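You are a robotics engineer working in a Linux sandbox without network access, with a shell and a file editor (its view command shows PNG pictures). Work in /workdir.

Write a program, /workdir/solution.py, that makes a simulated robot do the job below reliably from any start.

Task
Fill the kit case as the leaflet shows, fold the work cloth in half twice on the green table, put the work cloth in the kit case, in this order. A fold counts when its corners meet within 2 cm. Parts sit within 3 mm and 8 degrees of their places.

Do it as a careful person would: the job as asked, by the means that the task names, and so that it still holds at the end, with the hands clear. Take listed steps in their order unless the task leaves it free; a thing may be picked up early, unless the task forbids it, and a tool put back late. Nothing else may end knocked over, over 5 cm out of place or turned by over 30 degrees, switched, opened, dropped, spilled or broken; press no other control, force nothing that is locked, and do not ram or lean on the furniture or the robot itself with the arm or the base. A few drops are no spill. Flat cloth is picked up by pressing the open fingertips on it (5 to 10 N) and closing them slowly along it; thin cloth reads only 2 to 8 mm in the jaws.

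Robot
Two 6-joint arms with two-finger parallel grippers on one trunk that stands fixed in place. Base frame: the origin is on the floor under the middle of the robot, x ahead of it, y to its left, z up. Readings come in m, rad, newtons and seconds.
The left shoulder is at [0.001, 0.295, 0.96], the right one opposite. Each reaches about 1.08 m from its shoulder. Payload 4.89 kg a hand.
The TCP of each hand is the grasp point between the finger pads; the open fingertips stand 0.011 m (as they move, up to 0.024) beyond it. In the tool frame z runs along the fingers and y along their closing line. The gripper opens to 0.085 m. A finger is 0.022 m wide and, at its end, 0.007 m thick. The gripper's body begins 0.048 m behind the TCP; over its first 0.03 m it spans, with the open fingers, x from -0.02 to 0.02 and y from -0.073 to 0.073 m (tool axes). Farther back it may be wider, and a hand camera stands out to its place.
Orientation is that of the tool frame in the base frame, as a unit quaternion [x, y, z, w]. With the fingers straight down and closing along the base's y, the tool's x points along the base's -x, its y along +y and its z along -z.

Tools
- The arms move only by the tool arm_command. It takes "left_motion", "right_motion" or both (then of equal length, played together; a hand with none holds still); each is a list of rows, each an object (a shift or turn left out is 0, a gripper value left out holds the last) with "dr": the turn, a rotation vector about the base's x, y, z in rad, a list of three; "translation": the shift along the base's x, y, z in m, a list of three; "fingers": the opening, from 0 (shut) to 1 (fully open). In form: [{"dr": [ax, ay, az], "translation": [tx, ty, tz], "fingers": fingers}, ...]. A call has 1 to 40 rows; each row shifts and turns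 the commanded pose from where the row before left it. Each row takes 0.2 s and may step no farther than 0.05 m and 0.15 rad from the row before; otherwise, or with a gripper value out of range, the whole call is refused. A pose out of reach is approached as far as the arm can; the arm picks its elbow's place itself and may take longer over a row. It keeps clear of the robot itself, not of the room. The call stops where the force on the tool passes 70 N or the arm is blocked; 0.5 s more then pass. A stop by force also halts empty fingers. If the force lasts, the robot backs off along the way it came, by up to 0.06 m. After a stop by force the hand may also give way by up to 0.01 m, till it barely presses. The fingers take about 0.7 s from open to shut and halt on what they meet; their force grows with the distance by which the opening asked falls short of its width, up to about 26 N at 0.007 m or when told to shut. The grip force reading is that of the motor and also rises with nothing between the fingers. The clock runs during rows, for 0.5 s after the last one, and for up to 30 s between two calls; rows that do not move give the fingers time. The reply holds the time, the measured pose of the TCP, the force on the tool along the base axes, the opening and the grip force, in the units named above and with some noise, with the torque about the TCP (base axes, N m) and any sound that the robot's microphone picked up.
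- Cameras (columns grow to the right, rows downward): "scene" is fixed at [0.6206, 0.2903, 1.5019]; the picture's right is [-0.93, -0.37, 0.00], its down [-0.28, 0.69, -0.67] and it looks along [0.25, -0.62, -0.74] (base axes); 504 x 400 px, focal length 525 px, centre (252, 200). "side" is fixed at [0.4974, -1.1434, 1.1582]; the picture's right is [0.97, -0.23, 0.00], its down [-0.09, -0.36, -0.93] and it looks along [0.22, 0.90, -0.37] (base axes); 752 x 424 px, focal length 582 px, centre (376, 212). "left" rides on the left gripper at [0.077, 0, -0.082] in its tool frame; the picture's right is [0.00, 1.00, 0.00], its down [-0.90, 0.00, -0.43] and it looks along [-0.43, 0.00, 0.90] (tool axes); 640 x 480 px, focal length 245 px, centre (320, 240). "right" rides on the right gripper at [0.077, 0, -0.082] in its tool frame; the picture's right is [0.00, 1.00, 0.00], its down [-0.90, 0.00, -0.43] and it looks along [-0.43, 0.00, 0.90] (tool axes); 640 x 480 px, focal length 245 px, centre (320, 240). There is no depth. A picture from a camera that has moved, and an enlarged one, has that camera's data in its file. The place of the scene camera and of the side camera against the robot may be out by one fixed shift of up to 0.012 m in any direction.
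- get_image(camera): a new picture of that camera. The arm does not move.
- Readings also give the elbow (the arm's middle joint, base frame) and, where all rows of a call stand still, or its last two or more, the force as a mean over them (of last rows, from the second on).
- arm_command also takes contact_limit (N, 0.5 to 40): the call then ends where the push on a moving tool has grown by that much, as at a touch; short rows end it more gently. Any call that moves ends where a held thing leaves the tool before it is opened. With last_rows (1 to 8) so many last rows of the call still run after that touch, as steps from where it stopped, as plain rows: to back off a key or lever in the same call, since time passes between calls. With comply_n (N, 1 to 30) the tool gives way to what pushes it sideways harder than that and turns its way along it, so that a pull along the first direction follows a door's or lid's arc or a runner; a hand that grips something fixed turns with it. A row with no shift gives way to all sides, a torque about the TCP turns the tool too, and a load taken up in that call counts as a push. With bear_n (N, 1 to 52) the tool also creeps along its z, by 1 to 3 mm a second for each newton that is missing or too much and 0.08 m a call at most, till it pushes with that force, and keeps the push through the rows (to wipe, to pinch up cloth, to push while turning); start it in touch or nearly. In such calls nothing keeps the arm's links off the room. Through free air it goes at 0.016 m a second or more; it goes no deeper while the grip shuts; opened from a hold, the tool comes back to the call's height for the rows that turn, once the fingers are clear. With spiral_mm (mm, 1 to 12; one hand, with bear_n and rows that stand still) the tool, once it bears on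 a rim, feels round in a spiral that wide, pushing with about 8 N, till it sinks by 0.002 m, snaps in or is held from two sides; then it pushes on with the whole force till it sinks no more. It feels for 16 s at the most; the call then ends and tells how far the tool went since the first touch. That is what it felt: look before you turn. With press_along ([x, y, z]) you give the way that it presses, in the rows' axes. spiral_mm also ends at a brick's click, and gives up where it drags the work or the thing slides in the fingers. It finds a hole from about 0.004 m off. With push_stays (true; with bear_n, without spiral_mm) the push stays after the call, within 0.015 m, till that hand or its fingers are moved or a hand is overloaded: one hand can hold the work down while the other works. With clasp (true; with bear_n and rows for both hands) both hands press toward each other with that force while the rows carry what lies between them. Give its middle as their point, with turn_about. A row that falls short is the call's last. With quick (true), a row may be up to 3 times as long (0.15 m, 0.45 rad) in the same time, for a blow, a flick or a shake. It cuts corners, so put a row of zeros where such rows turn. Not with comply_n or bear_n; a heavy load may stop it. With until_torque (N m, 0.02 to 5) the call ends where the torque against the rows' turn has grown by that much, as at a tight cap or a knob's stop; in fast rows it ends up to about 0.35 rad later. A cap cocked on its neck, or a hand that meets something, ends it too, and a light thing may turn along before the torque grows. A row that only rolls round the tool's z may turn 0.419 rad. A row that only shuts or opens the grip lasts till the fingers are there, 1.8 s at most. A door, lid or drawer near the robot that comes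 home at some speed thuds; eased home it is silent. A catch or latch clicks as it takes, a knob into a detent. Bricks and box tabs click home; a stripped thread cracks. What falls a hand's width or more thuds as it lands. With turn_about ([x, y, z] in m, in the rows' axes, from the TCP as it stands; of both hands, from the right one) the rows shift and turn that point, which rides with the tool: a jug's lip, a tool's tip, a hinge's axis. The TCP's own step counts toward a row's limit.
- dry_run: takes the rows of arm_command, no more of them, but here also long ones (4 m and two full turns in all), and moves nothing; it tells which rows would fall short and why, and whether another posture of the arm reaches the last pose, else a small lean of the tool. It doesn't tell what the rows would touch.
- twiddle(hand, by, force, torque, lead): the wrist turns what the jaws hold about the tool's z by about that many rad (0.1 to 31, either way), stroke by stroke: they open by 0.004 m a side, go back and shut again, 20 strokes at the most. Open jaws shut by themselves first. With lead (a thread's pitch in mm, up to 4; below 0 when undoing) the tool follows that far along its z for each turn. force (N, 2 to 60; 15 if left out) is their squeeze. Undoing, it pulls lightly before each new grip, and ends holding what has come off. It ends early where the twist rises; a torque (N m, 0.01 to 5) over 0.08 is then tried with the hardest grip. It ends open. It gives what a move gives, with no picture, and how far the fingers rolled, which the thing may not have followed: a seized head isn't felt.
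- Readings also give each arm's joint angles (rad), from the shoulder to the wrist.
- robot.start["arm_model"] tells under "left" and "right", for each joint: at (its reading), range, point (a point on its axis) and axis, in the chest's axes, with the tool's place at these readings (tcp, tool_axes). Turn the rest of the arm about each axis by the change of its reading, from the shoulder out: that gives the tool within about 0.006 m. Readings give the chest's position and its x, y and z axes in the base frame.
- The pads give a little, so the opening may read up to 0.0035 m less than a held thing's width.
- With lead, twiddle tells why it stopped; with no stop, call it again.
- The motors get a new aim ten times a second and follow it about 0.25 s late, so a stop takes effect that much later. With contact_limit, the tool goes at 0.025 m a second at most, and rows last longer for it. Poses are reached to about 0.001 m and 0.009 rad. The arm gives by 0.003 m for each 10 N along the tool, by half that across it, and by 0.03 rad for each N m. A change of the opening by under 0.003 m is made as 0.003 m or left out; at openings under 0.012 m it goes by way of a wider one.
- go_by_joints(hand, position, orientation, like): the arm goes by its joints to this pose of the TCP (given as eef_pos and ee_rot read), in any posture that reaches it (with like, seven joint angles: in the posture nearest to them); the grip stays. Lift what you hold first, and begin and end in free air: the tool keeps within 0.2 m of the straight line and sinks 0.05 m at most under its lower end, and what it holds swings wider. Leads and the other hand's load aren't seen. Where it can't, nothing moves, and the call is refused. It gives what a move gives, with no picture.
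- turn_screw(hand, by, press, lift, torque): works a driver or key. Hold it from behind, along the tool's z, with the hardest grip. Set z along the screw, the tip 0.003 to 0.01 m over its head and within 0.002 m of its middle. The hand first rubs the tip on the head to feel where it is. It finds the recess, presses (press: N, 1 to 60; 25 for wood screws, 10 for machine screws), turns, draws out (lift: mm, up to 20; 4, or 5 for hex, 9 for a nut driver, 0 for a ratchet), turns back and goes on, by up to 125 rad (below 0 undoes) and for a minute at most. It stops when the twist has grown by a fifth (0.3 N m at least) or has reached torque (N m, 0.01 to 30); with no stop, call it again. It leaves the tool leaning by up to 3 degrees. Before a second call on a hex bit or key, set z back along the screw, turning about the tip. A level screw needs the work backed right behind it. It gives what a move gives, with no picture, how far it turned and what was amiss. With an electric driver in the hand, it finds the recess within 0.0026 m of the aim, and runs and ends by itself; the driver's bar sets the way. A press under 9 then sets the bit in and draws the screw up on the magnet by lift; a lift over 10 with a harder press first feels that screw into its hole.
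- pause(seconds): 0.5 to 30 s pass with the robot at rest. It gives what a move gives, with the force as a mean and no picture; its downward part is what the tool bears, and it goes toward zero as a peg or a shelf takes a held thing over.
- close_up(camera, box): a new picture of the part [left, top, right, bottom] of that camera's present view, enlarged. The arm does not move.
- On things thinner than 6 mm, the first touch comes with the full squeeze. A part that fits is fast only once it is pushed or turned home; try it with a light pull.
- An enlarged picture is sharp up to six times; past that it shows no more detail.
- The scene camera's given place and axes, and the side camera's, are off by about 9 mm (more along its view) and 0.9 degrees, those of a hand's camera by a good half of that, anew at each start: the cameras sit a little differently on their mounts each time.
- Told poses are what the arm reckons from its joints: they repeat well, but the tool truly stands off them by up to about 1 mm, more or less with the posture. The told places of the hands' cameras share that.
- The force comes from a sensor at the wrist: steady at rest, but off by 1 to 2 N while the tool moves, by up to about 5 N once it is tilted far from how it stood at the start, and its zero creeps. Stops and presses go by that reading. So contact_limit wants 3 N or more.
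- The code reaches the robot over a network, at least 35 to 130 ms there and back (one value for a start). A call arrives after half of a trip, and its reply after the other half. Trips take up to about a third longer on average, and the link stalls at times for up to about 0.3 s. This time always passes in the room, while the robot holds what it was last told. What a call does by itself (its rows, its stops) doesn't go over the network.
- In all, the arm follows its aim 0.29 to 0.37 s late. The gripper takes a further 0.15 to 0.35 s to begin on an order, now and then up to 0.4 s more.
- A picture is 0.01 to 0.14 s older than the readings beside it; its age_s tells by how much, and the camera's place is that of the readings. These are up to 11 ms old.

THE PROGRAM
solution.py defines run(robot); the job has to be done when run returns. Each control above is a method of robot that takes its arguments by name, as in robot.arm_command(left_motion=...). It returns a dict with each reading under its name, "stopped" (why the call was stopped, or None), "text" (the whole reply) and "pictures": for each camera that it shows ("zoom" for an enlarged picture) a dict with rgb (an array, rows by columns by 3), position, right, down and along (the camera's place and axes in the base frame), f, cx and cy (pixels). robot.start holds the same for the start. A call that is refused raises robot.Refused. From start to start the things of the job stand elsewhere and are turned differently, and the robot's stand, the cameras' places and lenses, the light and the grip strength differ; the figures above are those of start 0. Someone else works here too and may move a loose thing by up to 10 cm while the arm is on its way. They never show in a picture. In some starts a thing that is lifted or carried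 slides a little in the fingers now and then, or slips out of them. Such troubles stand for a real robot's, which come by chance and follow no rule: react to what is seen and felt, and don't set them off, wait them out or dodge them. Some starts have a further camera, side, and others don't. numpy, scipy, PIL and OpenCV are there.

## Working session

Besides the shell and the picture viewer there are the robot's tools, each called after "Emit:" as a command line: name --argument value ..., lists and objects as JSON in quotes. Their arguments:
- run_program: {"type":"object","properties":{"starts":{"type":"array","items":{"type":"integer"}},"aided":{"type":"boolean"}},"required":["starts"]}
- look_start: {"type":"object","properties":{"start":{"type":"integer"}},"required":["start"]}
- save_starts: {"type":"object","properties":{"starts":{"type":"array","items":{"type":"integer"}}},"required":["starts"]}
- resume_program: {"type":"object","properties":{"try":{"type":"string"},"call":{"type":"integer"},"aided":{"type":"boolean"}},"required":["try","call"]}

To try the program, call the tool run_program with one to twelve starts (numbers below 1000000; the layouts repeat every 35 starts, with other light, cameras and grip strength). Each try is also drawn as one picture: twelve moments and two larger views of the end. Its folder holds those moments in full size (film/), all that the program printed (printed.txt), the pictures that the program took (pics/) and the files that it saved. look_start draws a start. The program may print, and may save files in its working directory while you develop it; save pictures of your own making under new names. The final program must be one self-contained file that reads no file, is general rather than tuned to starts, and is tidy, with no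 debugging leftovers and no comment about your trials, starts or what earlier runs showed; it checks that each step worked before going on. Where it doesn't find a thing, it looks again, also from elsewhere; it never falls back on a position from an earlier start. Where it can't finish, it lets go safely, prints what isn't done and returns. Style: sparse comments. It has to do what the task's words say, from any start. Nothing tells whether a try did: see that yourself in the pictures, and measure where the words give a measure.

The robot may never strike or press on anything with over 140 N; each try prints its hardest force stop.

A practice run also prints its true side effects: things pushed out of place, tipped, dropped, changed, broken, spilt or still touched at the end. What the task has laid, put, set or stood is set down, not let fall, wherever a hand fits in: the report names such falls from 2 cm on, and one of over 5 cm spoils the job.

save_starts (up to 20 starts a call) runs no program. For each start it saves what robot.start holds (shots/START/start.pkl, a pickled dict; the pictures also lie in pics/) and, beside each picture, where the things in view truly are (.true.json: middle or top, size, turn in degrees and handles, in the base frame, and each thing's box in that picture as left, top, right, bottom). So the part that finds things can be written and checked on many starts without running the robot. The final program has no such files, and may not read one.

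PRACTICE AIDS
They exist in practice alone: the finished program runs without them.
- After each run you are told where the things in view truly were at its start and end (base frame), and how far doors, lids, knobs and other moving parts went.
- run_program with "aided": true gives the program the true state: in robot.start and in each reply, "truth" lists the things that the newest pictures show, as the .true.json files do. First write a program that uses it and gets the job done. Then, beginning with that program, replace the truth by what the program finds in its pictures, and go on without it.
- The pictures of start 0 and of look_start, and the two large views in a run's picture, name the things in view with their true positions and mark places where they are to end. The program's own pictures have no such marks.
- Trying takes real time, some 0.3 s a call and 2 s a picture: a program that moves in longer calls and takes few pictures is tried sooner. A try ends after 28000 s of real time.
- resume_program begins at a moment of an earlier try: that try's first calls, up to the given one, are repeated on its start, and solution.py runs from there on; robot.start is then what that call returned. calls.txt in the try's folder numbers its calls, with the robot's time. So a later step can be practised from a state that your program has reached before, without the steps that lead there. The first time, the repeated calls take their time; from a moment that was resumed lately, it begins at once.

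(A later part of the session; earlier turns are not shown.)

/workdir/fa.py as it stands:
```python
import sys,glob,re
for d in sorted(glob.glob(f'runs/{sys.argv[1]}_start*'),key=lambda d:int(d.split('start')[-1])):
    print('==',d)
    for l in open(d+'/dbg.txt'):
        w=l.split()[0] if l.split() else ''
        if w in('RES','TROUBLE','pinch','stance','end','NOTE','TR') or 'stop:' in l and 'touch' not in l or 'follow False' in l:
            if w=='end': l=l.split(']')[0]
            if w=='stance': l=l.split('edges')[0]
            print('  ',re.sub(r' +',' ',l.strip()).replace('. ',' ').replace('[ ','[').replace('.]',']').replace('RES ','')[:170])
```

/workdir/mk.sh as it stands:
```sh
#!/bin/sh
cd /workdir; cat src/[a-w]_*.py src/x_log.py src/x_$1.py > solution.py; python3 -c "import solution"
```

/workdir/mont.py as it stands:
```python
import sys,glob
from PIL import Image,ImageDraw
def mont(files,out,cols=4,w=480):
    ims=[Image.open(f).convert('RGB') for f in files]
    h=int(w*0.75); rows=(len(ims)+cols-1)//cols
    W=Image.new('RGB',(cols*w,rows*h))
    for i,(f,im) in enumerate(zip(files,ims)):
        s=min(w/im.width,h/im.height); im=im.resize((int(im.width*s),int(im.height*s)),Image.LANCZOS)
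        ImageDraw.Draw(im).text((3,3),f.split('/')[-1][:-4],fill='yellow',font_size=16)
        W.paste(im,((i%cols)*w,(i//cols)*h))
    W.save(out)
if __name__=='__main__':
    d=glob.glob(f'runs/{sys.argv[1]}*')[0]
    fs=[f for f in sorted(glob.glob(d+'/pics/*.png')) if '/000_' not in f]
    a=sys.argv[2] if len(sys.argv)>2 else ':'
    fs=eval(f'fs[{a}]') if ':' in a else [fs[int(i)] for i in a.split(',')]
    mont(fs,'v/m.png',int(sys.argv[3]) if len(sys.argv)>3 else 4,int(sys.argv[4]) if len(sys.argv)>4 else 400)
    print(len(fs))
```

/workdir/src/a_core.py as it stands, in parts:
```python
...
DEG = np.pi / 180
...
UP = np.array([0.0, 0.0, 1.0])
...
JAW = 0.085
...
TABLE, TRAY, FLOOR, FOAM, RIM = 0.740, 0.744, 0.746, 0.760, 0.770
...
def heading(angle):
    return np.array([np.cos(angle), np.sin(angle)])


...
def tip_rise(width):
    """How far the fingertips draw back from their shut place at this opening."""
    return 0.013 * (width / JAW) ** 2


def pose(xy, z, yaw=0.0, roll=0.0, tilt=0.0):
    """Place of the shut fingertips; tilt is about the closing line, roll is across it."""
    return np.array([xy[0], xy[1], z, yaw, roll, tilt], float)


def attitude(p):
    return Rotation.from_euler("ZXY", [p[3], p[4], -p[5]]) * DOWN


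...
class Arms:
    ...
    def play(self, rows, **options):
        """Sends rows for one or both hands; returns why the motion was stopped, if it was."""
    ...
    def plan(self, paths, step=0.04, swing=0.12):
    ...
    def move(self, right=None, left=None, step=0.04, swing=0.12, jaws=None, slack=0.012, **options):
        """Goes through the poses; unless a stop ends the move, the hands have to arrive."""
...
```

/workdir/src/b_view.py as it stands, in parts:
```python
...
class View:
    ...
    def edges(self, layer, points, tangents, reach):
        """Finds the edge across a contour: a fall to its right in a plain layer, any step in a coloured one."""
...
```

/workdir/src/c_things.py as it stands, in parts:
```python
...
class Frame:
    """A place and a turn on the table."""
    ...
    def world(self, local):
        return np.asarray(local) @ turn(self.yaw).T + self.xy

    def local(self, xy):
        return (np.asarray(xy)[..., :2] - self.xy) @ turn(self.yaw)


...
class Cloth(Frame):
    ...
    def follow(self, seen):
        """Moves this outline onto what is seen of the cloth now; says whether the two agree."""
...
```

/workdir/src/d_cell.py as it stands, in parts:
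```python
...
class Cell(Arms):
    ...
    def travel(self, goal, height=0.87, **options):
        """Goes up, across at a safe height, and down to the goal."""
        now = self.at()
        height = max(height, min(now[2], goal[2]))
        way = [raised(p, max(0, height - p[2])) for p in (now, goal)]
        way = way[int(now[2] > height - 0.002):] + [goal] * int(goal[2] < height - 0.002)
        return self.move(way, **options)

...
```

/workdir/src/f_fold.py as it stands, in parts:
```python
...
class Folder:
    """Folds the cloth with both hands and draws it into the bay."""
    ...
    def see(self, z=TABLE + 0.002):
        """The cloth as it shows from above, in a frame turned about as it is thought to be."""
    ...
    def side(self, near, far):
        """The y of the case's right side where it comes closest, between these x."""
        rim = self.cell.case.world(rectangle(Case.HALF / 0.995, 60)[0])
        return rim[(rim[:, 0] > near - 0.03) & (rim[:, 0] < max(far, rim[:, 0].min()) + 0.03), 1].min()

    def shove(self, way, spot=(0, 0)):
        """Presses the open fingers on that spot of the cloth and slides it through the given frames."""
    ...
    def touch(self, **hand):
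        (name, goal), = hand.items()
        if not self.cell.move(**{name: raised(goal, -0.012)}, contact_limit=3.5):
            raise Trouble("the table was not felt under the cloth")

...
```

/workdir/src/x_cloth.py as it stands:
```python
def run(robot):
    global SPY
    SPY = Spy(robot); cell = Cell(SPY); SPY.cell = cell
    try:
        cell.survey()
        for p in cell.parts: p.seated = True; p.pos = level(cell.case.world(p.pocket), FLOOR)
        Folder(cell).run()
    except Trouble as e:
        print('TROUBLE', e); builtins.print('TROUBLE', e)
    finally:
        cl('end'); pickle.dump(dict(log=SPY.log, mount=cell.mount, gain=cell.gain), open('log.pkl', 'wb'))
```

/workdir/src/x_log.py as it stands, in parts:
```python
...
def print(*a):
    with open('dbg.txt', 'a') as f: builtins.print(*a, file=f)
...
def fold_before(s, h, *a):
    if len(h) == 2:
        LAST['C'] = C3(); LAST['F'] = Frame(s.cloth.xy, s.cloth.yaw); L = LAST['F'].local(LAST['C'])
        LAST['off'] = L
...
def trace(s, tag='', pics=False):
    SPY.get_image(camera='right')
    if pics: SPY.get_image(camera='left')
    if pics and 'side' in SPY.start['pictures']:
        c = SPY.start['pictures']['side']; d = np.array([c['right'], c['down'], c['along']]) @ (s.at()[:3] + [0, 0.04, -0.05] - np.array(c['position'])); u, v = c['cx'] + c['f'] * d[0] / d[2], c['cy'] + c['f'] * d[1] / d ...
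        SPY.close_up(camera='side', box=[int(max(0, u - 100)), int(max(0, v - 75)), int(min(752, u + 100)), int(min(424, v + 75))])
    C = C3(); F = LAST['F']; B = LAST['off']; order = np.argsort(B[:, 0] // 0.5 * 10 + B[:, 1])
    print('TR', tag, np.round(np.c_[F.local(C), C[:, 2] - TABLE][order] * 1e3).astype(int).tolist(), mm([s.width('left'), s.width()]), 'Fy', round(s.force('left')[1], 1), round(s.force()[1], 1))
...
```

```bash
cd /workdir; python3 fa.py 041 | grep -v 'stance\|pinch \|end'; python3 - <<'E'
from mont import *
fs=[]
for n in (5,8,3):
    f=[f for f in sorted(glob.glob(f'runs/041_start{n}/pics/*.png')) if '/000_' not in f]
    for k in [j for j,x in enumerate(f) if 'left' in x][:2]: fs+=f[k-1:k+2]
mont(fs,'v/m.png',6,330)
E
```

```text
== runs/041_start3
   TR pinched [[-102, -68, 3], [-102, -64, 1], [104, -73, 1], [103, -65, 3]] [6.4 4.5] Fy -0.9 2.0
   TR z50 [[-81, -70, 3], [-83, -67, 1], [85, -74, 1], [85, -65, 3]] [3.2 4 ] Fy -2.2 2.2
   TR z90 [[-38, -68, 2], [-41, -64, 1], [48, -72, 1], [48, -63, 1]] [3.2 4 ] Fy -1.8 1.6
   TR z140 [[-14, -66, 42], [-12, -62, 36], [21, -73, 40], [31, -65, 45]] [3.2 4 ] Fy -2.0 1.4
   TR sp0.003 [[-14, -63, 40], [-12, -59, 35], [20, -71, 39], [32, -62, 45]] [3.2 4 ] Fy -5.0 4.3
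   TR sp0.006 [[-12, -62, 41], [-9, -57, 36], [20, -70, 39], [34, -60, 45]] [3.2 4 ] Fy -9.5 9.3
   TR sp0.009 [[-14, -61, 41], [-9, -56, 36], [18, -68, 39], [32, -58, 45]] [3.2 4 ] Fy -16.6 16.4
   TR roll [[62, -56, 27], [67, -55, 28], [79, -63, 31], [88, -57, 43]] [2.9 4 ] Fy -22.0 20.8
   TR shaken [[60, -56, 27], [63, -56, 28], [79, -62, 31], [85, -56, 42]] [2.9 4 ] Fy -22.0 21.1
   TR laid [[7, -58, 1], [13, -53, 1], [16, -67, 1], [10, -61, 5]] [2.9 4 ] Fy -27.4 26.6
== runs/041_start5
   TR pinched [[-101, -68, 3], [-100, -65, 1], [103, -71, 2], [112, -66, 1]] [5.9 3.5] Fy -2.8 0.5
   TR z50 [[-82, -68, 3], [-80, -66, 1], [85, -74, 2], [95, -72, 1]] [2.8 3.5] Fy -2.0 0.5
   TR z90 [[-39, -67, 2], [-37, -64, 1], [44, -73, 1], [55, -71, 1]] [2.8 3.5] Fy -2.1 0.0
   TR z140 [[-12, -65, 40], [-7, -61, 39], [16, -69, 38], [18, -65, 23]] [2.8 3.5] Fy -2.0 0.0
   TR sp0.003 [[-10, -64, 40], [-3, -60, 38], [14, -69, 37], [17, -65, 22]] [2.8 3.5] Fy -4.4 2.3
   TR sp0.006 [[-9, -63, 41], [-3, -59, 39], [15, -67, 38], [16, -63, 23]] [2.8 3.5] Fy -8.1 6.1
   TR sp0.009 [[-10, -61, 40], [-3, -57, 38], [15, -66, 38], [16, -62, 22]] [2.8 3.5] Fy -13.9 11.7
   TR roll [[60, -56, 28], [65, -55, 28], [86, -62, 35], [90, -57, 18]] [2.8 3.2] Fy -18.4 16.6
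   TR shaken [[61, -57, 28], [68, -55, 29], [83, -61, 34], [86, -54, 17]] [2.8 3.2] Fy -17.6 15.9
   TR laid [[5, -61, 1], [14, -54, 1], [15, -70, 4], [31, -65, 1]] [2.8 3.2] Fy -24.3 22.4
== runs/041_start8
   TR pinched [[-101, -66, 1], [-100, -65, 3], [107, -64, 1], [106, -54, 3]] [5.6 4.1] Fy -0.4 1.6
   TR z50 [[-83, -68, 1], [-81, -66, 3], [90, -61, 1], [89, -49, 3]] [3.3 4.1] Fy 0.2 0.6
   TR z90 [[-35, -70, 1], [-33, -68, 4], [54, -61, 1], [55, -45, 1]] [3.3 4.1] Fy 0.0 0.7
   TR z140 [[0, -67, 37], [-8, -61, 42], [23, -62, 35], [23, -47, 39]] [3.3 4.1] Fy 0.0 0.3
   TR sp0.003 [[-3, -65, 36], [-11, -59, 42], [22, -59, 35], [23, -44, 39]] [3.3 4.1] Fy -2.0 2.7
   TR sp0.006 [[5, -64, 36], [-6, -58, 44], [20, -59, 34], [22, -42, 39]] [3.3 4.1] Fy -6.7 6.9
   TR sp0.009 [[4, -64, 37], [-8, -58, 47], [20, -58, 35], [22, -40, 40]] [3.3 4.1] Fy -11.8 12.4
   TR roll [[64, -64, 27], [47, -53, 31], [80, -55, 26], [83, -41, 42]] [3 3.7] Fy -13.9 14.3
   TR shaken [[65, -64, 27], [47, -53, 31], [76, -54, 25], [80, -41, 41]] [3 3.7] Fy -12.9 13.7
   TR laid [[14, -66, 1], [-5, -65, 1], [22, -58, 4], [12, -45, 6]] [3 3.7] Fy -16.4 17.9
```

View /workdir/v/m.png

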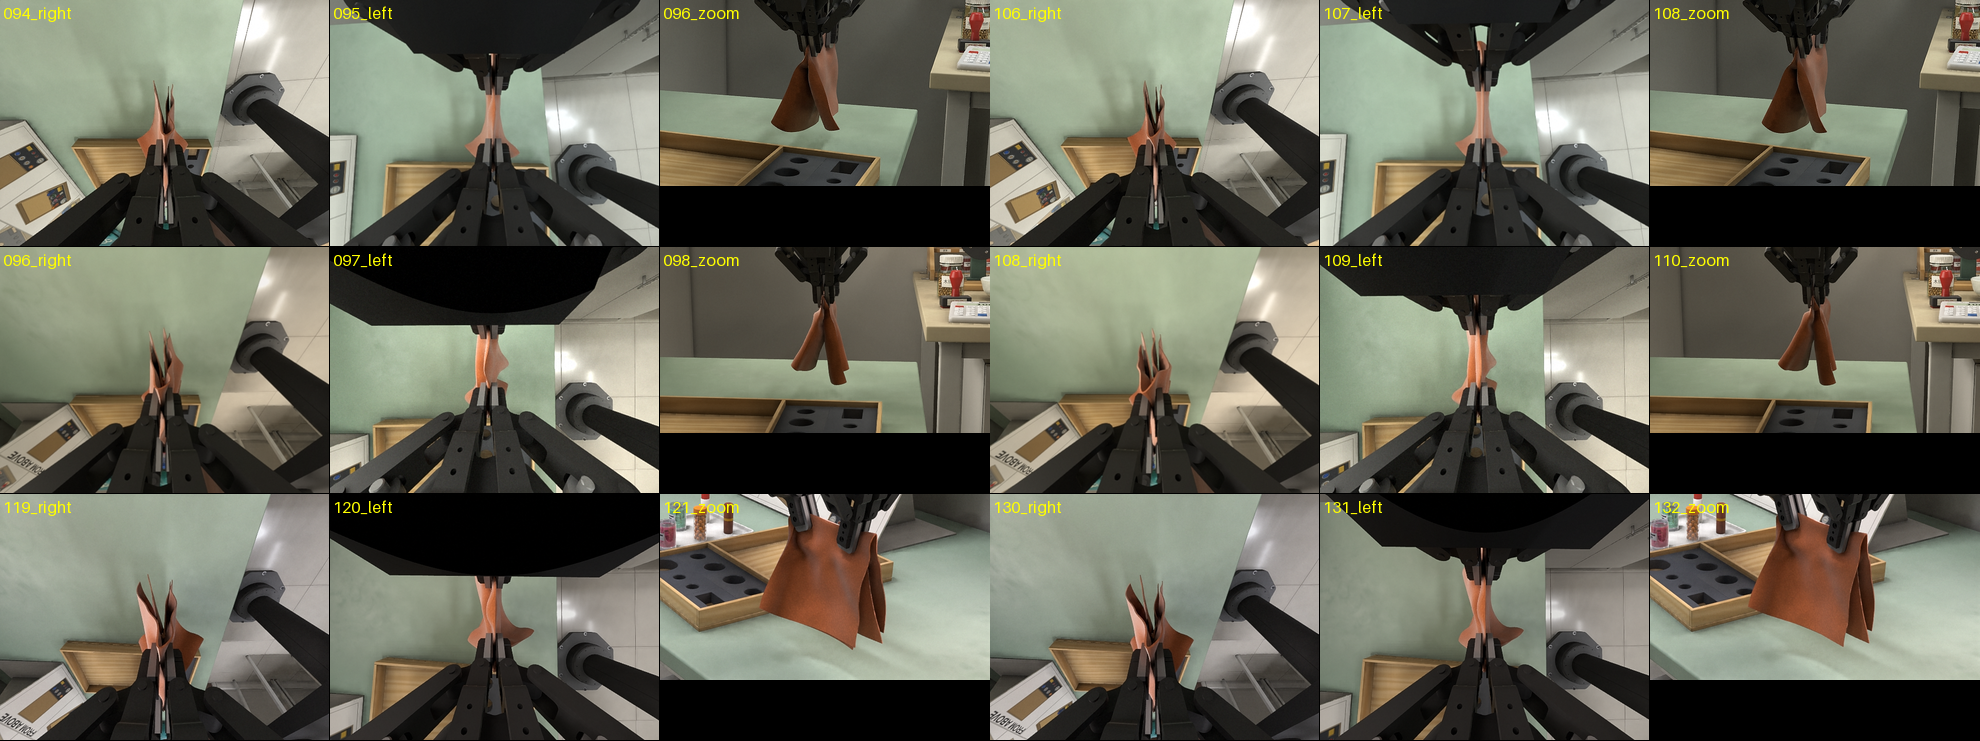

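```bash
cd /workdir; python3 - <<'E'
s=open('src/x_cloth.py').read()
open('src/x_exp.py','w').write('''fold0 = Folder.fold
def key(): return int(np.argmin([np.linalg.norm(np.array(c) - SPY.cell.case.xy) for c in VAR]))
VAR = {(0.75, -0.205): dict(w=0.040, out=0.003, s=0.03), (0.783, -0.14): dict(w=0.030, out=-0.009, s=0.03), (0.789, -0.151): dict(w=0.050, out=0.003, s=0.045)}
def fold(self, f):
    if f.width > 0.2: return fold0(self, f)
    cell = self.cell; P = list(VAR.values())[key()]; w = P['w']; print('NOTE', P)
    self.lay_out0()
    goal = Frame((self.edges[0] + 0.11, self.side(self.edges[0], self.edges[0] + 0.2) - 0.16), np.pi / 2)
    c = self.cloth; c.yaw -= np.pi / 2; self.shove([Frame(goal.xy, 0.0)]); c.yaw += np.pi / 2
    c = self.cloth = self.see(); fold_before(self, 'ab')
    B, A = c.corners[0], c.corners[1]
    def at(x, z, roll): return pose(c.world((x, A[1] + P['s'])), TABLE + z, c.yaw - np.pi / 2, roll * DEG)
    x = A[0] + P['out'] - w / 2
    cell.travel(at(x, 0.015, 0), jaws=w); self.touch(right=at(x, 0, 0)); trace(cell, 'before')
    way = np.r_[heading(c.yaw), 0]; n = 9
    rows = [{'fingers': w / JAW}] * 2 + [{'fingers': w * (1 - k / n) / JAW, 'translation': (-way * (w - 0.004) / 2 / n).tolist()} for k in range(1, n + 1)] + [{'fingers': 0}] * 4
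    cell.play({'right': rows}, bear_n=8, press_along=[0, 0, -1]); trace(cell, 'pinched', True)
    x0 = c.local(cell.at())[0]; x1 = B[0] + (A[0] - x0); m, r = (x0 + x1) / 2, (x0 - x1) / 2
    def arc(phis): return [at(m + r * np.cos(p * DEG), 0.8 * r * np.sin(p * DEG) + 0.018 * p / 180, 50 * np.clip((p - 30) / 130, 0, 1)) for p in phis]
    cell.move(arc(range(15, 91, 15)), step=0.012); trace(cell, 'top', True)
    cell.move(arc(range(105, 181, 15)), step=0.012); trace(cell, 'laid', True)
    upper = attitude(cell.at()).apply([0, 0.003, 0]).tolist()
    cell.play({'right': [{"fingers": 0.1 * k, "translation": upper} for k in range(1, 7)] + [{"fingers": 0.6}] * 2}); trace(cell, 'open', True)
    p = cell.at(); back = -attitude(p).apply(UP)
    cell.move([p + np.r_[-way * 0.04 + UP * 0.015, 0, 0, 0], p + np.r_[-way * 0.06 + UP * 0.06, 0, -20 * DEG, 0]], step=0.012); trace(cell, 'left', True)
    c.xy = c.world((-0.065, 0))
Folder.fold = fold
Folder.lay_out0 = lambda s: setattr(s, 'cloth', s.see())
Folder.stow = lambda s: s.see()
'''+s)
E
./mk.sh exp; cat > tm.py <<'E'
from mont import *
r=sys.argv[1]; fs=[]; which=[int(x) for x in sys.argv[3].split(',')]
for n in sys.argv[2].split(','):
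    f=[f for f in sorted(glob.glob(f'runs/{r}_start{n}/pics/*.png')) if '/000_' not in f]
    g=[]
    for k in [j for j,x in enumerate(f) if 'left' in x]: g+=[f[k+o] for o in which]
    fs+=g+f[-1:]
mont(fs,'v/m.png',len(g)+1 if len(g)<7 else (len(g)+2)//2,int(sys.argv[4]) if len(sys.argv)>4 else 300)
E
```

```text
(no output)
```

Emit:
run_program --starts '[5,8,3]' --aided true

```text
start 5: the program ran to its end; ended at 118 s after 80 calls; force stops 0; side effects: none; picture: runs/042_start5/film.png
truly, at the start (base frame, m): kit case middle [0.75, -0.205, 0.755], turned -95.0 degrees; amber bead tube middle [0.787, -0.031, 0.772], turned -91.0 degrees; rose kit spool middle [0.723, -0.029, 0.766], turned -91.0 degrees; mint kit spool middle [0.788, 0.035, 0.766], turned -91.0 degrees; blue bead tube middle [0.724, 0.037, 0.772], turned -91.0 degrees; clasp tin middle [0.651, -0.027, 0.759], turned -91.0 degrees; needle case middle [0.845, -0.031, 0.77], turned -91.0 degrees; glue stick middle [0.846, 0.035, 0.775], turned -91.0 degrees; wax block middle [0.652, 0.04, 0.76], turned -1.0 degrees; work cloth middle [0.825, -0.493, 0.741], its own corners [[0.713, -0.338, 0.741], [0.672, -0.595, 0.741], [0.93, -0.64, 0.741], [0.972, -0.384, 0.741]], 100% lying open; green table top [0.9, -0.045, 0.74], turned -90.0 degrees; kit case top [0.814, -0.211, 0.746], turned -95.0 degrees; goods tray middle [0.742, 0.003, 0.746], turned -91.0 degrees; teal t-shirt middle [0.757, 0.317, 0.762], its own corners (two of the hem, then the upper outer ends) [[0.706, 0.31, 0.745], [0.725, 0.319, 0.742], [0.795, 0.26, 0.741], [0.673, 0.395, 0.741]], the middle of its top edge [0.805, 0.361, 0.742], 23% lying open
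truly, at the end (base frame, m): kit case middle [0.75, -0.205, 0.755], turned -95.0 degrees; amber bead tube middle [0.787, -0.031, 0.772], turned -91.0 degrees; rose kit spool middle [0.723, -0.029, 0.766], turned -91.0 degrees; mint kit spool middle [0.788, 0.035, 0.766], turned -91.0 degrees; blue bead tube middle [0.724, 0.037, 0.772], turned -91.0 degrees; clasp tin middle [0.651, -0.027, 0.759], turned -91.0 degrees; needle case middle [0.845, -0.031, 0.77], turned -91.0 degrees; glue stick middle [0.846, 0.035, 0.775], turned -91.0 degrees; wax block middle [0.652, 0.04, 0.76], turned -1.0 degrees; work cloth middle [0.682, -0.526, 0.747], its own corners [[0.738, -0.568, 0.758], [0.74, -0.594, 0.741], [0.742, -0.593, 0.743], [0.73, -0.585, 0.757]], 27% lying open; green table top [0.9, -0.045, 0.74], turned -90.0 degrees; kit case top [0.814, -0.211, 0.746], turned -95.0 degrees; calculator middle [0.45, -0.78, 0.81], turned 174.0 degrees; teal t-shirt middle [0.757, 0.317, 0.762], its own corners (two of the hem, then the upper outer ends) [[0.706, 0.31, 0.745], [0.725, 0.319, 0.742], [0.795, 0.26, 0.741], [0.673, 0.395, 0.741]], the middle of its top edge [0.805, 0.361, 0.742], 23% lying open

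start 8: the program ran to its end; ended at 122 s after 80 calls; force stops 0; side effects: none; picture: runs/042_start8/film.png
truly, at the start (base frame, m): kit case middle [0.783, -0.14, 0.755], turned -90.0 degrees; amber bead tube middle [0.79, 0.021, 0.772], turned -88.0 degrees; rose kit spool middle [0.726, 0.018, 0.766], turned -88.0 degrees; mint kit spool middle [0.787, 0.086, 0.766], turned -88.0 degrees; blue bead tube middle [0.723, 0.084, 0.772], turned -88.0 degrees; clasp tin middle [0.654, 0.016, 0.759], turned -88.0 degrees; needle case middle [0.848, 0.023, 0.77], turned -88.0 degrees; glue stick middle [0.845, 0.089, 0.775], turned -88.0 degrees; wax block middle [0.651, 0.083, 0.76], turned 2.0 degrees; work cloth middle [0.837, -0.445, 0.741], its own corners [[0.689, -0.324, 0.741], [0.714, -0.583, 0.741], [0.975, -0.562, 0.741], [0.951, -0.303, 0.741]], 100% lying open; green table top [0.9, 0.005, 0.74], turned -90.0 degrees; kit case top [0.847, -0.14, 0.746], turned -90.0 degrees; goods tray middle [0.742, 0.052, 0.746], turned -88.0 degrees; teal t-shirt middle [0.757, 0.367, 0.762], its own corners (two of the hem, then the upper outer ends) [[0.706, 0.36, 0.745], [0.725, 0.369, 0.742], [0.795, 0.31, 0.741], [0.673, 0.445, 0.741]], the middle of its top edge [0.805, 0.411, 0.742], 23% lying open; calculator middle [0.45, -0.73, 0.81], turned 174.0 degrees
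truly, at the end (base frame, m): kit case middle [0.783, -0.14, 0.755], turned -90.0 degrees; amber bead tube middle [0.79, 0.021, 0.772], turned -88.0 degrees; rose kit spool middle [0.726, 0.018, 0.766], turned -88.0 degrees; mint kit spool middle [0.787, 0.086, 0.766], turned -88.0 degrees; blue bead tube middle [0.723, 0.084, 0.772], turned -88.0 degrees; clasp tin middle [0.654, 0.016, 0.759], turned -88.0 degrees; needle case middle [0.848, 0.023, 0.77], turned -88.0 degrees; glue stick middle [0.845, 0.089, 0.775], turned -88.0 degrees; wax block middle [0.651, 0.083, 0.76], turned 2.0 degrees; work cloth middle [0.692, -0.457, 0.748], its own corners [[0.759, -0.5, 0.76], [0.747, -0.524, 0.741], [0.748, -0.523, 0.742], [0.742, -0.495, 0.768]], 26% lying open; green table top [0.9, 0.005, 0.74], turned -90.0 degrees; kit case top [0.847, -0.14, 0.746], turned -90.0 degrees; calculator middle [0.45, -0.73, 0.81], turned 174.0 degrees; teal t-shirt middle [0.757, 0.367, 0.762], its own corners (two of the hem, then the upper outer ends) [[0.706, 0.36, 0.745], [0.725, 0.369, 0.742], [0.795, 0.31, 0.741], [0.673, 0.445, 0.741]], the middle of its top edge [0.805, 0.411, 0.742], 23% lying open

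start 3: the program ran to its end; ended at 143 s after 100 calls; force stops 0; side effects: none; picture: runs/042_start3/film.png
truly, at the start (base frame, m): kit case middle [0.789, -0.151, 0.755], turned -95.0 degrees; amber bead tube middle [0.804, 0.019, 0.772], turned -90.0 degrees; rose kit spool middle [0.74, 0.019, 0.766], turned -90.0 degrees; mint kit spool middle [0.804, 0.085, 0.766], turned -90.0 degrees; blue bead tube middle [0.74, 0.085, 0.772], turned -90.0 degrees; clasp tin middle [0.668, 0.021, 0.759], turned -90.0 degrees; needle case middle [0.862, 0.019, 0.77], turned -90.0 degrees; glue stick middle [0.862, 0.085, 0.775], turned -90.0 degrees; wax block middle [0.668, 0.088, 0.76], turned 0.0 degrees; work cloth middle [0.748, -0.417, 0.741], its own corners [[0.607, -0.289, 0.741], [0.619, -0.549, 0.741], [0.881, -0.54, 0.741], [0.869, -0.28, 0.741]], 100% lying open; green table top [0.9, 0.005, 0.74], turned -90.0 degrees; kit case top [0.853, -0.157, 0.746], turned -95.0 degrees; goods tray middle [0.758, 0.052, 0.746], turned -90.0 degrees; calculator middle [0.45, -0.73, 0.81], turned 174.0 degrees; rubber stamp middle [0.48, -0.85, 0.839], turned -172.0 degrees; teal t-shirt middle [0.758, 0.367, 0.762], its own corners (two of the hem, then the upper outer ends) [[0.706, 0.36, 0.745], [0.725, 0.368, 0.742], [0.795, 0.309, 0.741], [0.673, 0.445, 0.741]], the middle of its top edge [0.805, 0.411, 0.742], 23% lying open
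truly, at the end (base frame, m): kit case middle [0.789, -0.151, 0.755], turned -95.0 degrees; amber bead tube middle [0.804, 0.019, 0.772], turned -90.0 degrees; rose kit spool middle [0.74, 0.019, 0.766], turned -90.0 degrees; mint kit spool middle [0.804, 0.085, 0.766], turned -90.0 degrees; blue bead tube middle [0.74, 0.085, 0.772], turned -90.0 degrees; clasp tin middle [0.668, 0.021, 0.759], turned -90.0 degrees; needle case middle [0.862, 0.019, 0.77], turned -90.0 degrees; glue stick middle [0.862, 0.085, 0.775], turned -90.0 degrees; wax block middle [0.668, 0.088, 0.76], turned 0.0 degrees; work cloth middle [0.681, -0.475, 0.747], its own corners [[0.738, -0.49, 0.747], [0.742, -0.543, 0.741], [0.744, -0.544, 0.743], [0.731, -0.537, 0.759]], 29% lying open; green table top [0.9, 0.005, 0.74], turned -90.0 degrees; kit case top [0.853, -0.157, 0.746], turned -95.0 degrees; teal t-shirt middle [0.758, 0.367, 0.762], its own corners (two of the hem, then the upper outer ends) [[0.706, 0.36, 0.745], [0.725, 0.368, 0.742], [0.795, 0.309, 0.741], [0.673, 0.445, 0.741]], the middle of its top edge [0.805, 0.411, 0.742], 23% lying open
```

```bash
cd /workdir; python3 fa.py 042 | grep -v 'stance\|pinch \|end p'; python3 tm.py 042 5,8,3 1 320
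```

```text
== runs/042_start3
   NOTE {'w': 0.05, 'out': 0.003, 's': 0.045}
   fold1 L [-4 -1] R [1 -1] mid [-1 0] ends [28 -1] size [259 129] 330
   TR before [[-128, -65, 3], [-127, -64, 1], [134, -64, 1], [132, -61, 3]] [85.1 50.4] Fy 0.6 0.2
   TR pinched [[-129, -65, 3], [-128, -63, 1], [83, -61, 6], [111, -37, 7]] [85.1 3.5] Fy 0.1 1.2
   TR top [[-130, -65, 3], [-129, -63, 1], [-2, -58, 55], [23, -38, 86]] [85.1 2.4] Fy 0.5 1.0
   TR laid [[-130, -66, 3], [-129, -63, 1], [-73, -57, 6], [-70, -41, 39]] [85.1 2.4] Fy 0.2 1.6
   TR open [[-130, -66, 3], [-129, -63, 1], [-74, -59, 10], [-73, -46, 40]] [85.1 50.9] Fy 0.1 1.0
   TR left [[-130, -66, 3], [-129, -63, 1], [-76, -59, 7], [-123, -52, 19]] [85.1 50.9] Fy 0.2 1.1
   fold2 [30 9] max 54.0 mid [3 -64] sk [260 2] ends [-114 -60] size [130 131] 174
== runs/042_start5
   NOTE {'w': 0.04, 'out': 0.003, 's': 0.03}
   fold1 L [-6 -0] R [-0 1] mid [1 -2] ends [27 -1] size [257 128] 327
   TR before [[-129, -66, 1], [-128, -66, 3], [131, -66, 1], [130, -60, 3]] [85.1 40.3] Fy -0.4 0.3
   TR pinched [[-125, -67, 1], [-124, -67, 3], [103, -67, 2], [108, -58, 6]] [85.1 6.6] Fy -0.2 2.4
   TR top [[-126, -66, 1], [-125, -68, 3], [8, -63, 84], [10, -55, 89]] [85.1 4.9] Fy -0.4 -0.5
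   TR laid [[-126, -67, 1], [-126, -68, 3], [-87, -64, 22], [-89, -56, 29]] [85.1 4.6] Fy -0.3 -0.8
   TR open [[-126, -67, 1], [-125, -68, 3], [-89, -64, 24], [-99, -57, 34]] [85.1 51.4] Fy -0.2 -1.0
   TR left [[-126, -66, 1], [-125, -68, 3], [-100, -64, 18], [-117, -56, 17]] [85.1 51.4] Fy -0.7 -0.5
   fold2 [17 7] max 31.0 mid [1 -64] sk [260 2] ends [-117 -64] size [126 131] 166
== runs/042_start8
   NOTE {'w': 0.03, 'out': -0.009, 's': 0.03}
   fold1 L [-7 -1] R [1 1] mid [-0 0] ends [29 -1] size [257 129] 329
   TR before [[-127, -65, 3], [-128, -64, 1], [133, -66, 1], [132, -59, 3]] [85.1 29.6] Fy -0.6 -0.2
   TR pinched [[-120, -68, 3], [-121, -67, 1], [112, -65, 1], [114, -55, 3]] [85.1 3 ] Fy -0.3 1.5
   TR top [[-122, -67, 2], [-123, -67, 1], [6, -71, 73], [20, -59, 84]] [85.1 3 ] Fy -0.5 0.5
   TR laid [[-122, -68, 2], [-123, -67, 1], [-85, -71, 14], [-78, -60, 29]] [85.1 3 ] Fy -0.4 0.9
   TR open [[-122, -68, 2], [-123, -67, 1], [-92, -80, 23], [-83, -63, 30]] [85.1 51.4] Fy -0.3 1.0
   TR left [[-122, -68, 2], [-123, -67, 1], [-99, -79, 20], [-94, -62, 28]] [85.1 51.4] Fy -0.2 1.1
   fold2 [26 -3] max 40.0 mid [3 -64] sk [260 2] ends [-109 -69] size [119 128] 159
```

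View /workdir/v/m.png

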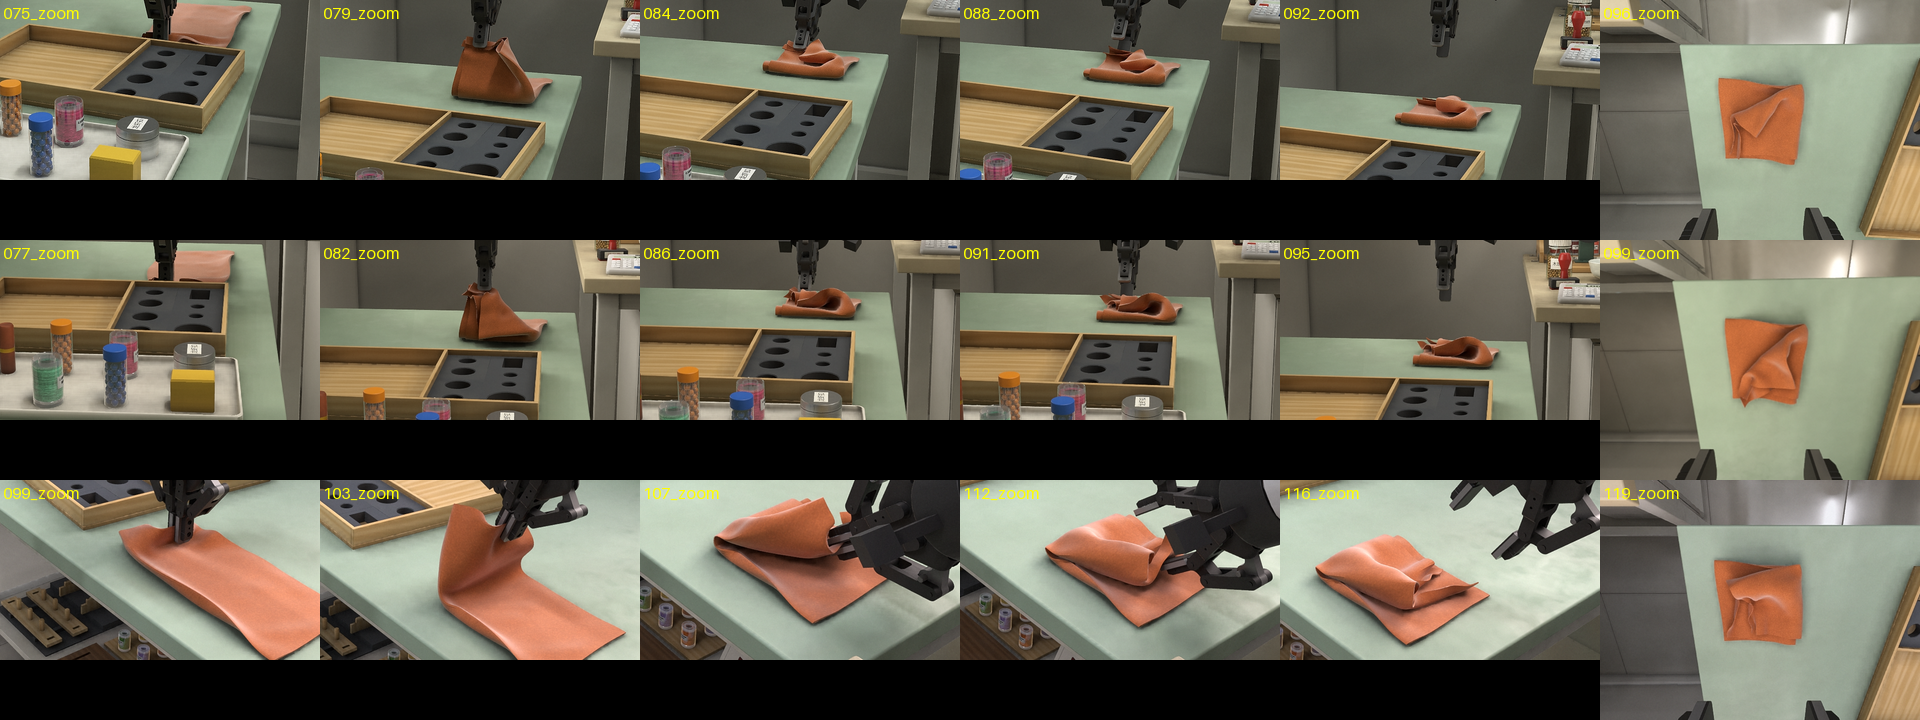

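```bash
cd /workdir; python3 - <<'E'
s=open('src/x_cloth.py').read()
open('src/x_exp.py','w').write('''fold0 = Folder.fold
def key(): return int(np.argmin([np.linalg.norm(np.array(c) - SPY.cell.case.xy) for c in VAR]))
VAR = {(0.75, -0.205): dict(s=0.065, end=45, h=0.85), (0.783, -0.14): dict(s=0.05, end=45, h=0.95), (0.789, -0.151): dict(s=0.065, end=45, h=0.7)}
def fold(self, f):
    if f.width > 0.2: return fold0(self, f)
    cell = self.cell; P = list(VAR.values())[key()]; print('NOTE', P, self.edges)
    self.lay_out0(); ye = self.edges[1]; w = 0.06
    goal = Frame((self.edges[0] + 0.24, ye + 0.13 - 0.028), np.pi / 2)
    c = self.cloth; c.yaw -= np.pi / 2; self.shove([Frame(goal.xy, 0.0)]); c.yaw += np.pi / 2
    c.follow(self.see()); fold_before(self, 'ab')
    B, A = c.corners[0], c.corners[1]
    xh = c.world((B[0], B[1] + P['s']))[0]
    def low(dy, z, roll, w=w):
        p = pose((xh, ye + dy), TABLE + z, 0, roll * DEG); p[:3] += attitude(p).apply([0, w / 2, tip_rise(w)]); return p
    cell.travel(low(-0.05, 0.03, 42), jaws=w)
    cell.move([low(-0.045, -0.03, 47), low(-0.012, -0.028, 50), low(-0.006, 0.004, 50)], step=0.01); trace(cell, 'under')
    ws = np.linspace(w, 0.004, 9); way = [low(-0.006, 0.004, 50, x) for x in ws[1:]]
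    rows = cell.plan({'right': way})['right']
    for r, x in zip(rows, ws[1:]): r['fingers'] = x / JAW
    cell.play({'right': rows + [{'fingers': 0}] * 3}); trace(cell, 'pinched', True)
    x0, y0 = c.local(cell.at()); x1 = A[0] + (B[0] - x0); m, r = (x0 + x1) / 2, (x0 - x1) / 2
    def at(x, z, roll): return pose(c.world((x, y0)), TABLE + z, c.yaw - np.pi / 2, roll * DEG)
    def arc(phis): return [at(m + r * np.cos(p * DEG), P['h'] * abs(r) * np.sin(p * DEG) + 0.004 + 0.014 * p / 180, np.interp(p, [0, 20, 130, 180], [50, 45, -P['end'], -P['end']])) for p in phis]
    cell.move(arc(range(15, 91, 15)), step=0.012); trace(cell, 'top', True)
    cell.move(arc(range(105, 151, 15)), step=0.012); trace(cell, '150', True)
    cell.move(arc(range(165, 181, 15)), step=0.012); trace(cell, 'laid', True)
    upper = attitude(cell.at()).apply([0, -0.003, 0]).tolist(); way = np.r_[heading(c.yaw), 0]
    cell.play({'right': [{"fingers": 0.1 * k, "translation": upper} for k in range(1, 4)] + [{"fingers": 0.3}] * 2}); trace(cell, 'open')
    p = cell.at()
    cell.move([p + np.r_[way * 0.035 + UP * 0.012, 0, 0, 0], p + np.r_[way * 0.045 + UP * 0.06, 0, 20 * DEG, 0]], step=0.012); trace(cell, 'left', True)
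    c.xy = c.world((0.065, 0))
Folder.fold = fold
Folder.lay_out0 = lambda s: setattr(s, 'cloth', s.see())
Folder.stow = lambda s: s.see()
'''+s)
E
./mk.sh exp
```

```text
(no output)
```

Emit:
run_program --starts '[5,8,3]' --aided true

```text
start 5: the program ran to its end; ended at 128 s after 82 calls; force stops 0; side effects: none; picture: runs/043_start5/film.png
truly, at the start (base frame, m): kit case middle [0.75, -0.205, 0.755], turned -95.0 degrees; amber bead tube middle [0.787, -0.031, 0.772], turned -91.0 degrees; rose kit spool middle [0.723, -0.029, 0.766], turned -91.0 degrees; mint kit spool middle [0.788, 0.035, 0.766], turned -91.0 degrees; blue bead tube middle [0.724, 0.037, 0.772], turned -91.0 degrees; clasp tin middle [0.651, -0.027, 0.759], turned -91.0 degrees; needle case middle [0.845, -0.031, 0.77], turned -91.0 degrees; glue stick middle [0.846, 0.035, 0.775], turned -91.0 degrees; wax block middle [0.652, 0.04, 0.76], turned -1.0 degrees; work cloth middle [0.825, -0.493, 0.741], its own corners [[0.713, -0.338, 0.741], [0.672, -0.595, 0.741], [0.93, -0.64, 0.741], [0.972, -0.384, 0.741]], 100% lying open; green table top [0.9, -0.045, 0.74], turned -90.0 degrees; kit case top [0.814, -0.211, 0.746], turned -95.0 degrees; goods tray middle [0.742, 0.003, 0.746], turned -91.0 degrees; teal t-shirt middle [0.757, 0.317, 0.762], its own corners (two of the hem, then the upper outer ends) [[0.706, 0.31, 0.745], [0.725, 0.319, 0.742], [0.795, 0.26, 0.741], [0.673, 0.395, 0.741]], the middle of its top edge [0.805, 0.361, 0.742], 23% lying open
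truly, at the end (base frame, m): kit case middle [0.75, -0.205, 0.755], turned -95.0 degrees; amber bead tube middle [0.787, -0.031, 0.772], turned -91.0 degrees; rose kit spool middle [0.723, -0.029, 0.766], turned -91.0 degrees; mint kit spool middle [0.788, 0.035, 0.766], turned -91.0 degrees; blue bead tube middle [0.724, 0.037, 0.772], turned -91.0 degrees; clasp tin middle [0.651, -0.027, 0.759], turned -91.0 degrees; needle case middle [0.845, -0.031, 0.77], turned -91.0 degrees; glue stick middle [0.846, 0.035, 0.775], turned -91.0 degrees; wax block middle [0.652, 0.04, 0.76], turned -1.0 degrees; work cloth middle [0.807, -0.466, 0.746], its own corners [[0.873, -0.414, 0.741], [0.867, -0.398, 0.743], [0.857, -0.391, 0.741], [0.867, -0.415, 0.743]], 28% lying open; green table top [0.9, -0.045, 0.74], turned -90.0 degrees; kit case top [0.814, -0.211, 0.746], turned -95.0 degrees; teal t-shirt middle [0.757, 0.317, 0.762], its own corners (two of the hem, then the upper outer ends) [[0.706, 0.31, 0.745], [0.725, 0.319, 0.742], [0.795, 0.26, 0.741], [0.673, 0.395, 0.741]], the middle of its top edge [0.805, 0.361, 0.742], 23% lying open; kit leaflet middle [1.094, -0.177, 0.873], turned -93.0 degrees

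start 8: the program ran to its end; ended at 124 s after 82 calls; force stops 0; side effects: none; picture: runs/043_start8/film.png
truly, at the start (base frame, m): kit case middle [0.783, -0.14, 0.755], turned -90.0 degrees; amber bead tube middle [0.79, 0.021, 0.772], turned -88.0 degrees; rose kit spool middle [0.726, 0.018, 0.766], turned -88.0 degrees; mint kit spool middle [0.787, 0.086, 0.766], turned -88.0 degrees; blue bead tube middle [0.723, 0.084, 0.772], turned -88.0 degrees; clasp tin middle [0.654, 0.016, 0.759], turned -88.0 degrees; needle case middle [0.848, 0.023, 0.77], turned -88.0 degrees; glue stick middle [0.845, 0.089, 0.775], turned -88.0 degrees; wax block middle [0.651, 0.083, 0.76], turned 2.0 degrees; work cloth middle [0.837, -0.445, 0.741], its own corners [[0.689, -0.324, 0.741], [0.714, -0.583, 0.741], [0.975, -0.562, 0.741], [0.951, -0.303, 0.741]], 100% lying open; green table top [0.9, 0.005, 0.74], turned -90.0 degrees; kit case top [0.847, -0.14, 0.746], turned -90.0 degrees; goods tray middle [0.742, 0.052, 0.746], turned -88.0 degrees; teal t-shirt middle [0.757, 0.367, 0.762], its own corners (two of the hem, then the upper outer ends) [[0.706, 0.36, 0.745], [0.725, 0.369, 0.742], [0.795, 0.31, 0.741], [0.673, 0.445, 0.741]], the middle of its top edge [0.805, 0.411, 0.742], 23% lying open; calculator middle [0.45, -0.73, 0.81], turned 174.0 degrees
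truly, at the end (base frame, m): kit case middle [0.783, -0.14, 0.755], turned -90.0 degrees; amber bead tube middle [0.79, 0.021, 0.772], turned -88.0 degrees; rose kit spool middle [0.726, 0.018, 0.766], turned -88.0 degrees; mint kit spool middle [0.787, 0.086, 0.766], turned -88.0 degrees; blue bead tube middle [0.723, 0.084, 0.772], turned -88.0 degrees; clasp tin middle [0.654, 0.016, 0.759], turned -88.0 degrees; needle case middle [0.848, 0.023, 0.77], turned -88.0 degrees; glue stick middle [0.845, 0.089, 0.775], turned -88.0 degrees; wax block middle [0.651, 0.083, 0.76], turned 2.0 degrees; work cloth middle [0.814, -0.411, 0.746], its own corners [[0.875, -0.36, 0.741], [0.876, -0.343, 0.744], [0.862, -0.331, 0.741], [0.87, -0.362, 0.742]], 30% lying open; green table top [0.9, 0.005, 0.74], turned -90.0 degrees; kit case top [0.847, -0.14, 0.746], turned -90.0 degrees; teal t-shirt middle [0.757, 0.367, 0.762], its own corners (two of the hem, then the upper outer ends) [[0.706, 0.36, 0.745], [0.725, 0.369, 0.742], [0.795, 0.31, 0.741], [0.673, 0.445, 0.741]], the middle of its top edge [0.805, 0.411, 0.742], 23% lying open

start 3: the program ran to its end; ended at 125 s after 82 calls; force stops 0; side effects: none; picture: runs/043_start3/film.png
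truly, at the start (base frame, m): kit case middle [0.789, -0.151, 0.755], turned -95.0 degrees; amber bead tube middle [0.804, 0.019, 0.772], turned -90.0 degrees; rose kit spool middle [0.74, 0.019, 0.766], turned -90.0 degrees; mint kit spool middle [0.804, 0.085, 0.766], turned -90.0 degrees; blue bead tube middle [0.74, 0.085, 0.772], turned -90.0 degrees; clasp tin middle [0.668, 0.021, 0.759], turned -90.0 degrees; needle case middle [0.862, 0.019, 0.77], turned -90.0 degrees; glue stick middle [0.862, 0.085, 0.775], turned -90.0 degrees; wax block middle [0.668, 0.088, 0.76], turned 0.0 degrees; work cloth middle [0.748, -0.417, 0.741], its own corners [[0.607, -0.289, 0.741], [0.619, -0.549, 0.741], [0.881, -0.54, 0.741], [0.869, -0.28, 0.741]], 100% lying open; green table top [0.9, 0.005, 0.74], turned -90.0 degrees; kit case top [0.853, -0.157, 0.746], turned -95.0 degrees; goods tray middle [0.758, 0.052, 0.746], turned -90.0 degrees; calculator middle [0.45, -0.73, 0.81], turned 174.0 degrees; rubber stamp middle [0.48, -0.85, 0.839], turned -172.0 degrees; teal t-shirt middle [0.758, 0.367, 0.762], its own corners (two of the hem, then the upper outer ends) [[0.706, 0.36, 0.745], [0.725, 0.368, 0.742], [0.795, 0.309, 0.741], [0.673, 0.445, 0.741]], the middle of its top edge [0.805, 0.411, 0.742], 23% lying open
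truly, at the end (base frame, m): kit case middle [0.789, -0.151, 0.755], turned -95.0 degrees; amber bead tube middle [0.804, 0.019, 0.772], turned -90.0 degrees; rose kit spool middle [0.74, 0.019, 0.766], turned -90.0 degrees; mint kit spool middle [0.804, 0.085, 0.766], turned -90.0 degrees; blue bead tube middle [0.74, 0.085, 0.772], turned -90.0 degrees; clasp tin middle [0.668, 0.021, 0.759], turned -90.0 degrees; needle case middle [0.862, 0.019, 0.77], turned -90.0 degrees; glue stick middle [0.862, 0.085, 0.775], turned -90.0 degrees; wax block middle [0.668, 0.088, 0.76], turned 0.0 degrees; work cloth middle [0.811, -0.422, 0.746], its own corners [[0.875, -0.362, 0.741], [0.872, -0.361, 0.746], [0.873, -0.355, 0.744], [0.871, -0.363, 0.743]], 28% lying open; green table top [0.9, 0.005, 0.74], turned -90.0 degrees; kit case top [0.853, -0.157, 0.746], turned -95.0 degrees; teal t-shirt middle [0.758, 0.367, 0.762], its own corners (two of the hem, then the upper outer ends) [[0.706, 0.36, 0.745], [0.725, 0.368, 0.742], [0.795, 0.309, 0.741], [0.673, 0.445, 0.741]], the middle of its top edge [0.805, 0.411, 0.742], 23% lying open
```

```bash
cd /workdir; python3 fa.py 043 | grep -v 'stance\|pinch \|end p'; python3 tm.py 043 5,8,3 1 320
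```

```text
== runs/043_start3
   NOTE {'s': 0.065, 'end': 45, 'h': 0.7} [0.57 -0.59716282]
   fold1 L [-5 -1] R [2 -1] mid [-1 0] ends [28 -2] size [260 129] 330
   TR under [[-127, -64, 8], [-127, -60, 2], [134, -64, 1], [133, -59, 3]] [84.8 60.5] Fy 0.2 1.3
   TR pinched [[-127, -65, 12], [-127, -61, 6], [133, -64, 1], [132, -60, 3]] [84.8 2.4] Fy 0.7 1.7
   TR top [[38, -53, 94], [25, -55, 98], [133, -64, 1], [132, -60, 3]] [84.8 2.4] Fy 0.4 -0.5
   TR 150 [[132, -54, 40], [125, -49, 43], [133, -64, 1], [132, -60, 3]] [84.8 2.4] Fy 0.5 -1.4
   TR laid [[138, -61, 17], [132, -58, 19], [133, -64, 1], [132, -60, 3]] [84.8 2.4] Fy 0.2 -1.5
   TR open [[138, -61, 15], [132, -60, 14], [133, -64, 1], [132, -60, 3]] [84.8 25.3] Fy 0.1 -1.1
   TR left [[140, -62, 4], [134, -61, 6], [133, -64, 1], [132, -60, 3]] [84.8 25.3] Fy -0.1 -0.6
   fold2 [-4 -0] max 8.0 mid [5 -63] sk [258 3] ends [135 -62] size [130 130] 171
== runs/043_start5
   NOTE {'s': 0.065, 'end': 45, 'h': 0.85} [0.568 -0.64391698]
   fold1 L [-6 -0] R [0 0] mid [1 -2] ends [27 -2] size [257 128] 328
   TR under [[-129, -61, 3], [-129, -62, 8], [131, -65, 1], [130, -59, 3]] [85.1 60.5] Fy -0.7 -0.8
   TR pinched [[-129, -60, 4], [-125, -62, 22], [131, -65, 1], [130, -59, 3]] [85.1 2.4] Fy -0.6 -0.3
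   TR top [[36, -53, 114], [40, -53, 116], [128, -65, 1], [127, -59, 3]] [85.1 2.4] Fy -0.3 0.6
   TR 150 [[138, -41, 46], [143, -41, 46], [128, -65, 1], [127, -59, 3]] [85.1 2.4] Fy -0.4 1.3
   TR laid [[143, -56, 13], [151, -47, 6], [128, -65, 1], [127, -59, 3]] [85.1 2.4] Fy 0.1 1.8
   TR open [[144, -57, 10], [151, -48, 5], [128, -65, 1], [127, -59, 3]] [85.1 25.5] Fy -0.4 2.1
   TR left [[144, -59, 3], [151, -49, 1], [128, -65, 1], [127, -59, 3]] [85.1 25.5] Fy -0.4 0.7
   fold2 [-20 -8] max 28.0 mid [2 -63] sk [258 1] ends [138 -58] size [131 127] 174
== runs/043_start8
   NOTE {'s': 0.05, 'end': 45, 'h': 0.95} [0.57 -0.59616399]
   fold1 L [-5 -1] R [1 -1] mid [-0 -0] ends [27 -3] size [258 128] 329
   TR under [[-127, -63, 9], [-126, -61, 6], [134, -65, 1], [132, -60, 3]] [85.1 60.3] Fy -0.5 1.3
   TR pinched [[-126, -64, 17], [-125, -61, 15], [132, -65, 1], [131, -60, 3]] [85.1 2.2] Fy -0.2 1.6
   TR top [[10, -63, 138], [4, -61, 137], [127, -64, 1], [126, -59, 3]] [85.1 2.2] Fy -0.2 -0.7
   TR 150 [[120, -62, 80], [111, -60, 87], [127, -64, 1], [126, -59, 3]] [85.1 2.2] Fy -0.2 -1.3
   TR laid [[140, -58, 24], [128, -59, 36], [134, -63, 1], [132, -58, 3]] [85.1 2.2] Fy -0.1 -1.6
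   TR open [[154, -47, 12], [144, -61, 27], [134, -63, 1], [132, -58, 3]] [85.1 25.5] Fy 0.1 -1.2
   TR left [[163, -50, 1], [151, -64, 4], [134, -63, 1], [132, -58, 2]] [85.1 25.5] Fy -0.6 -1.1
   fold2 [-24 -4] max 32.0 mid [4 -63] sk [258 1] ends [145 -59] size [134 124] 183
```

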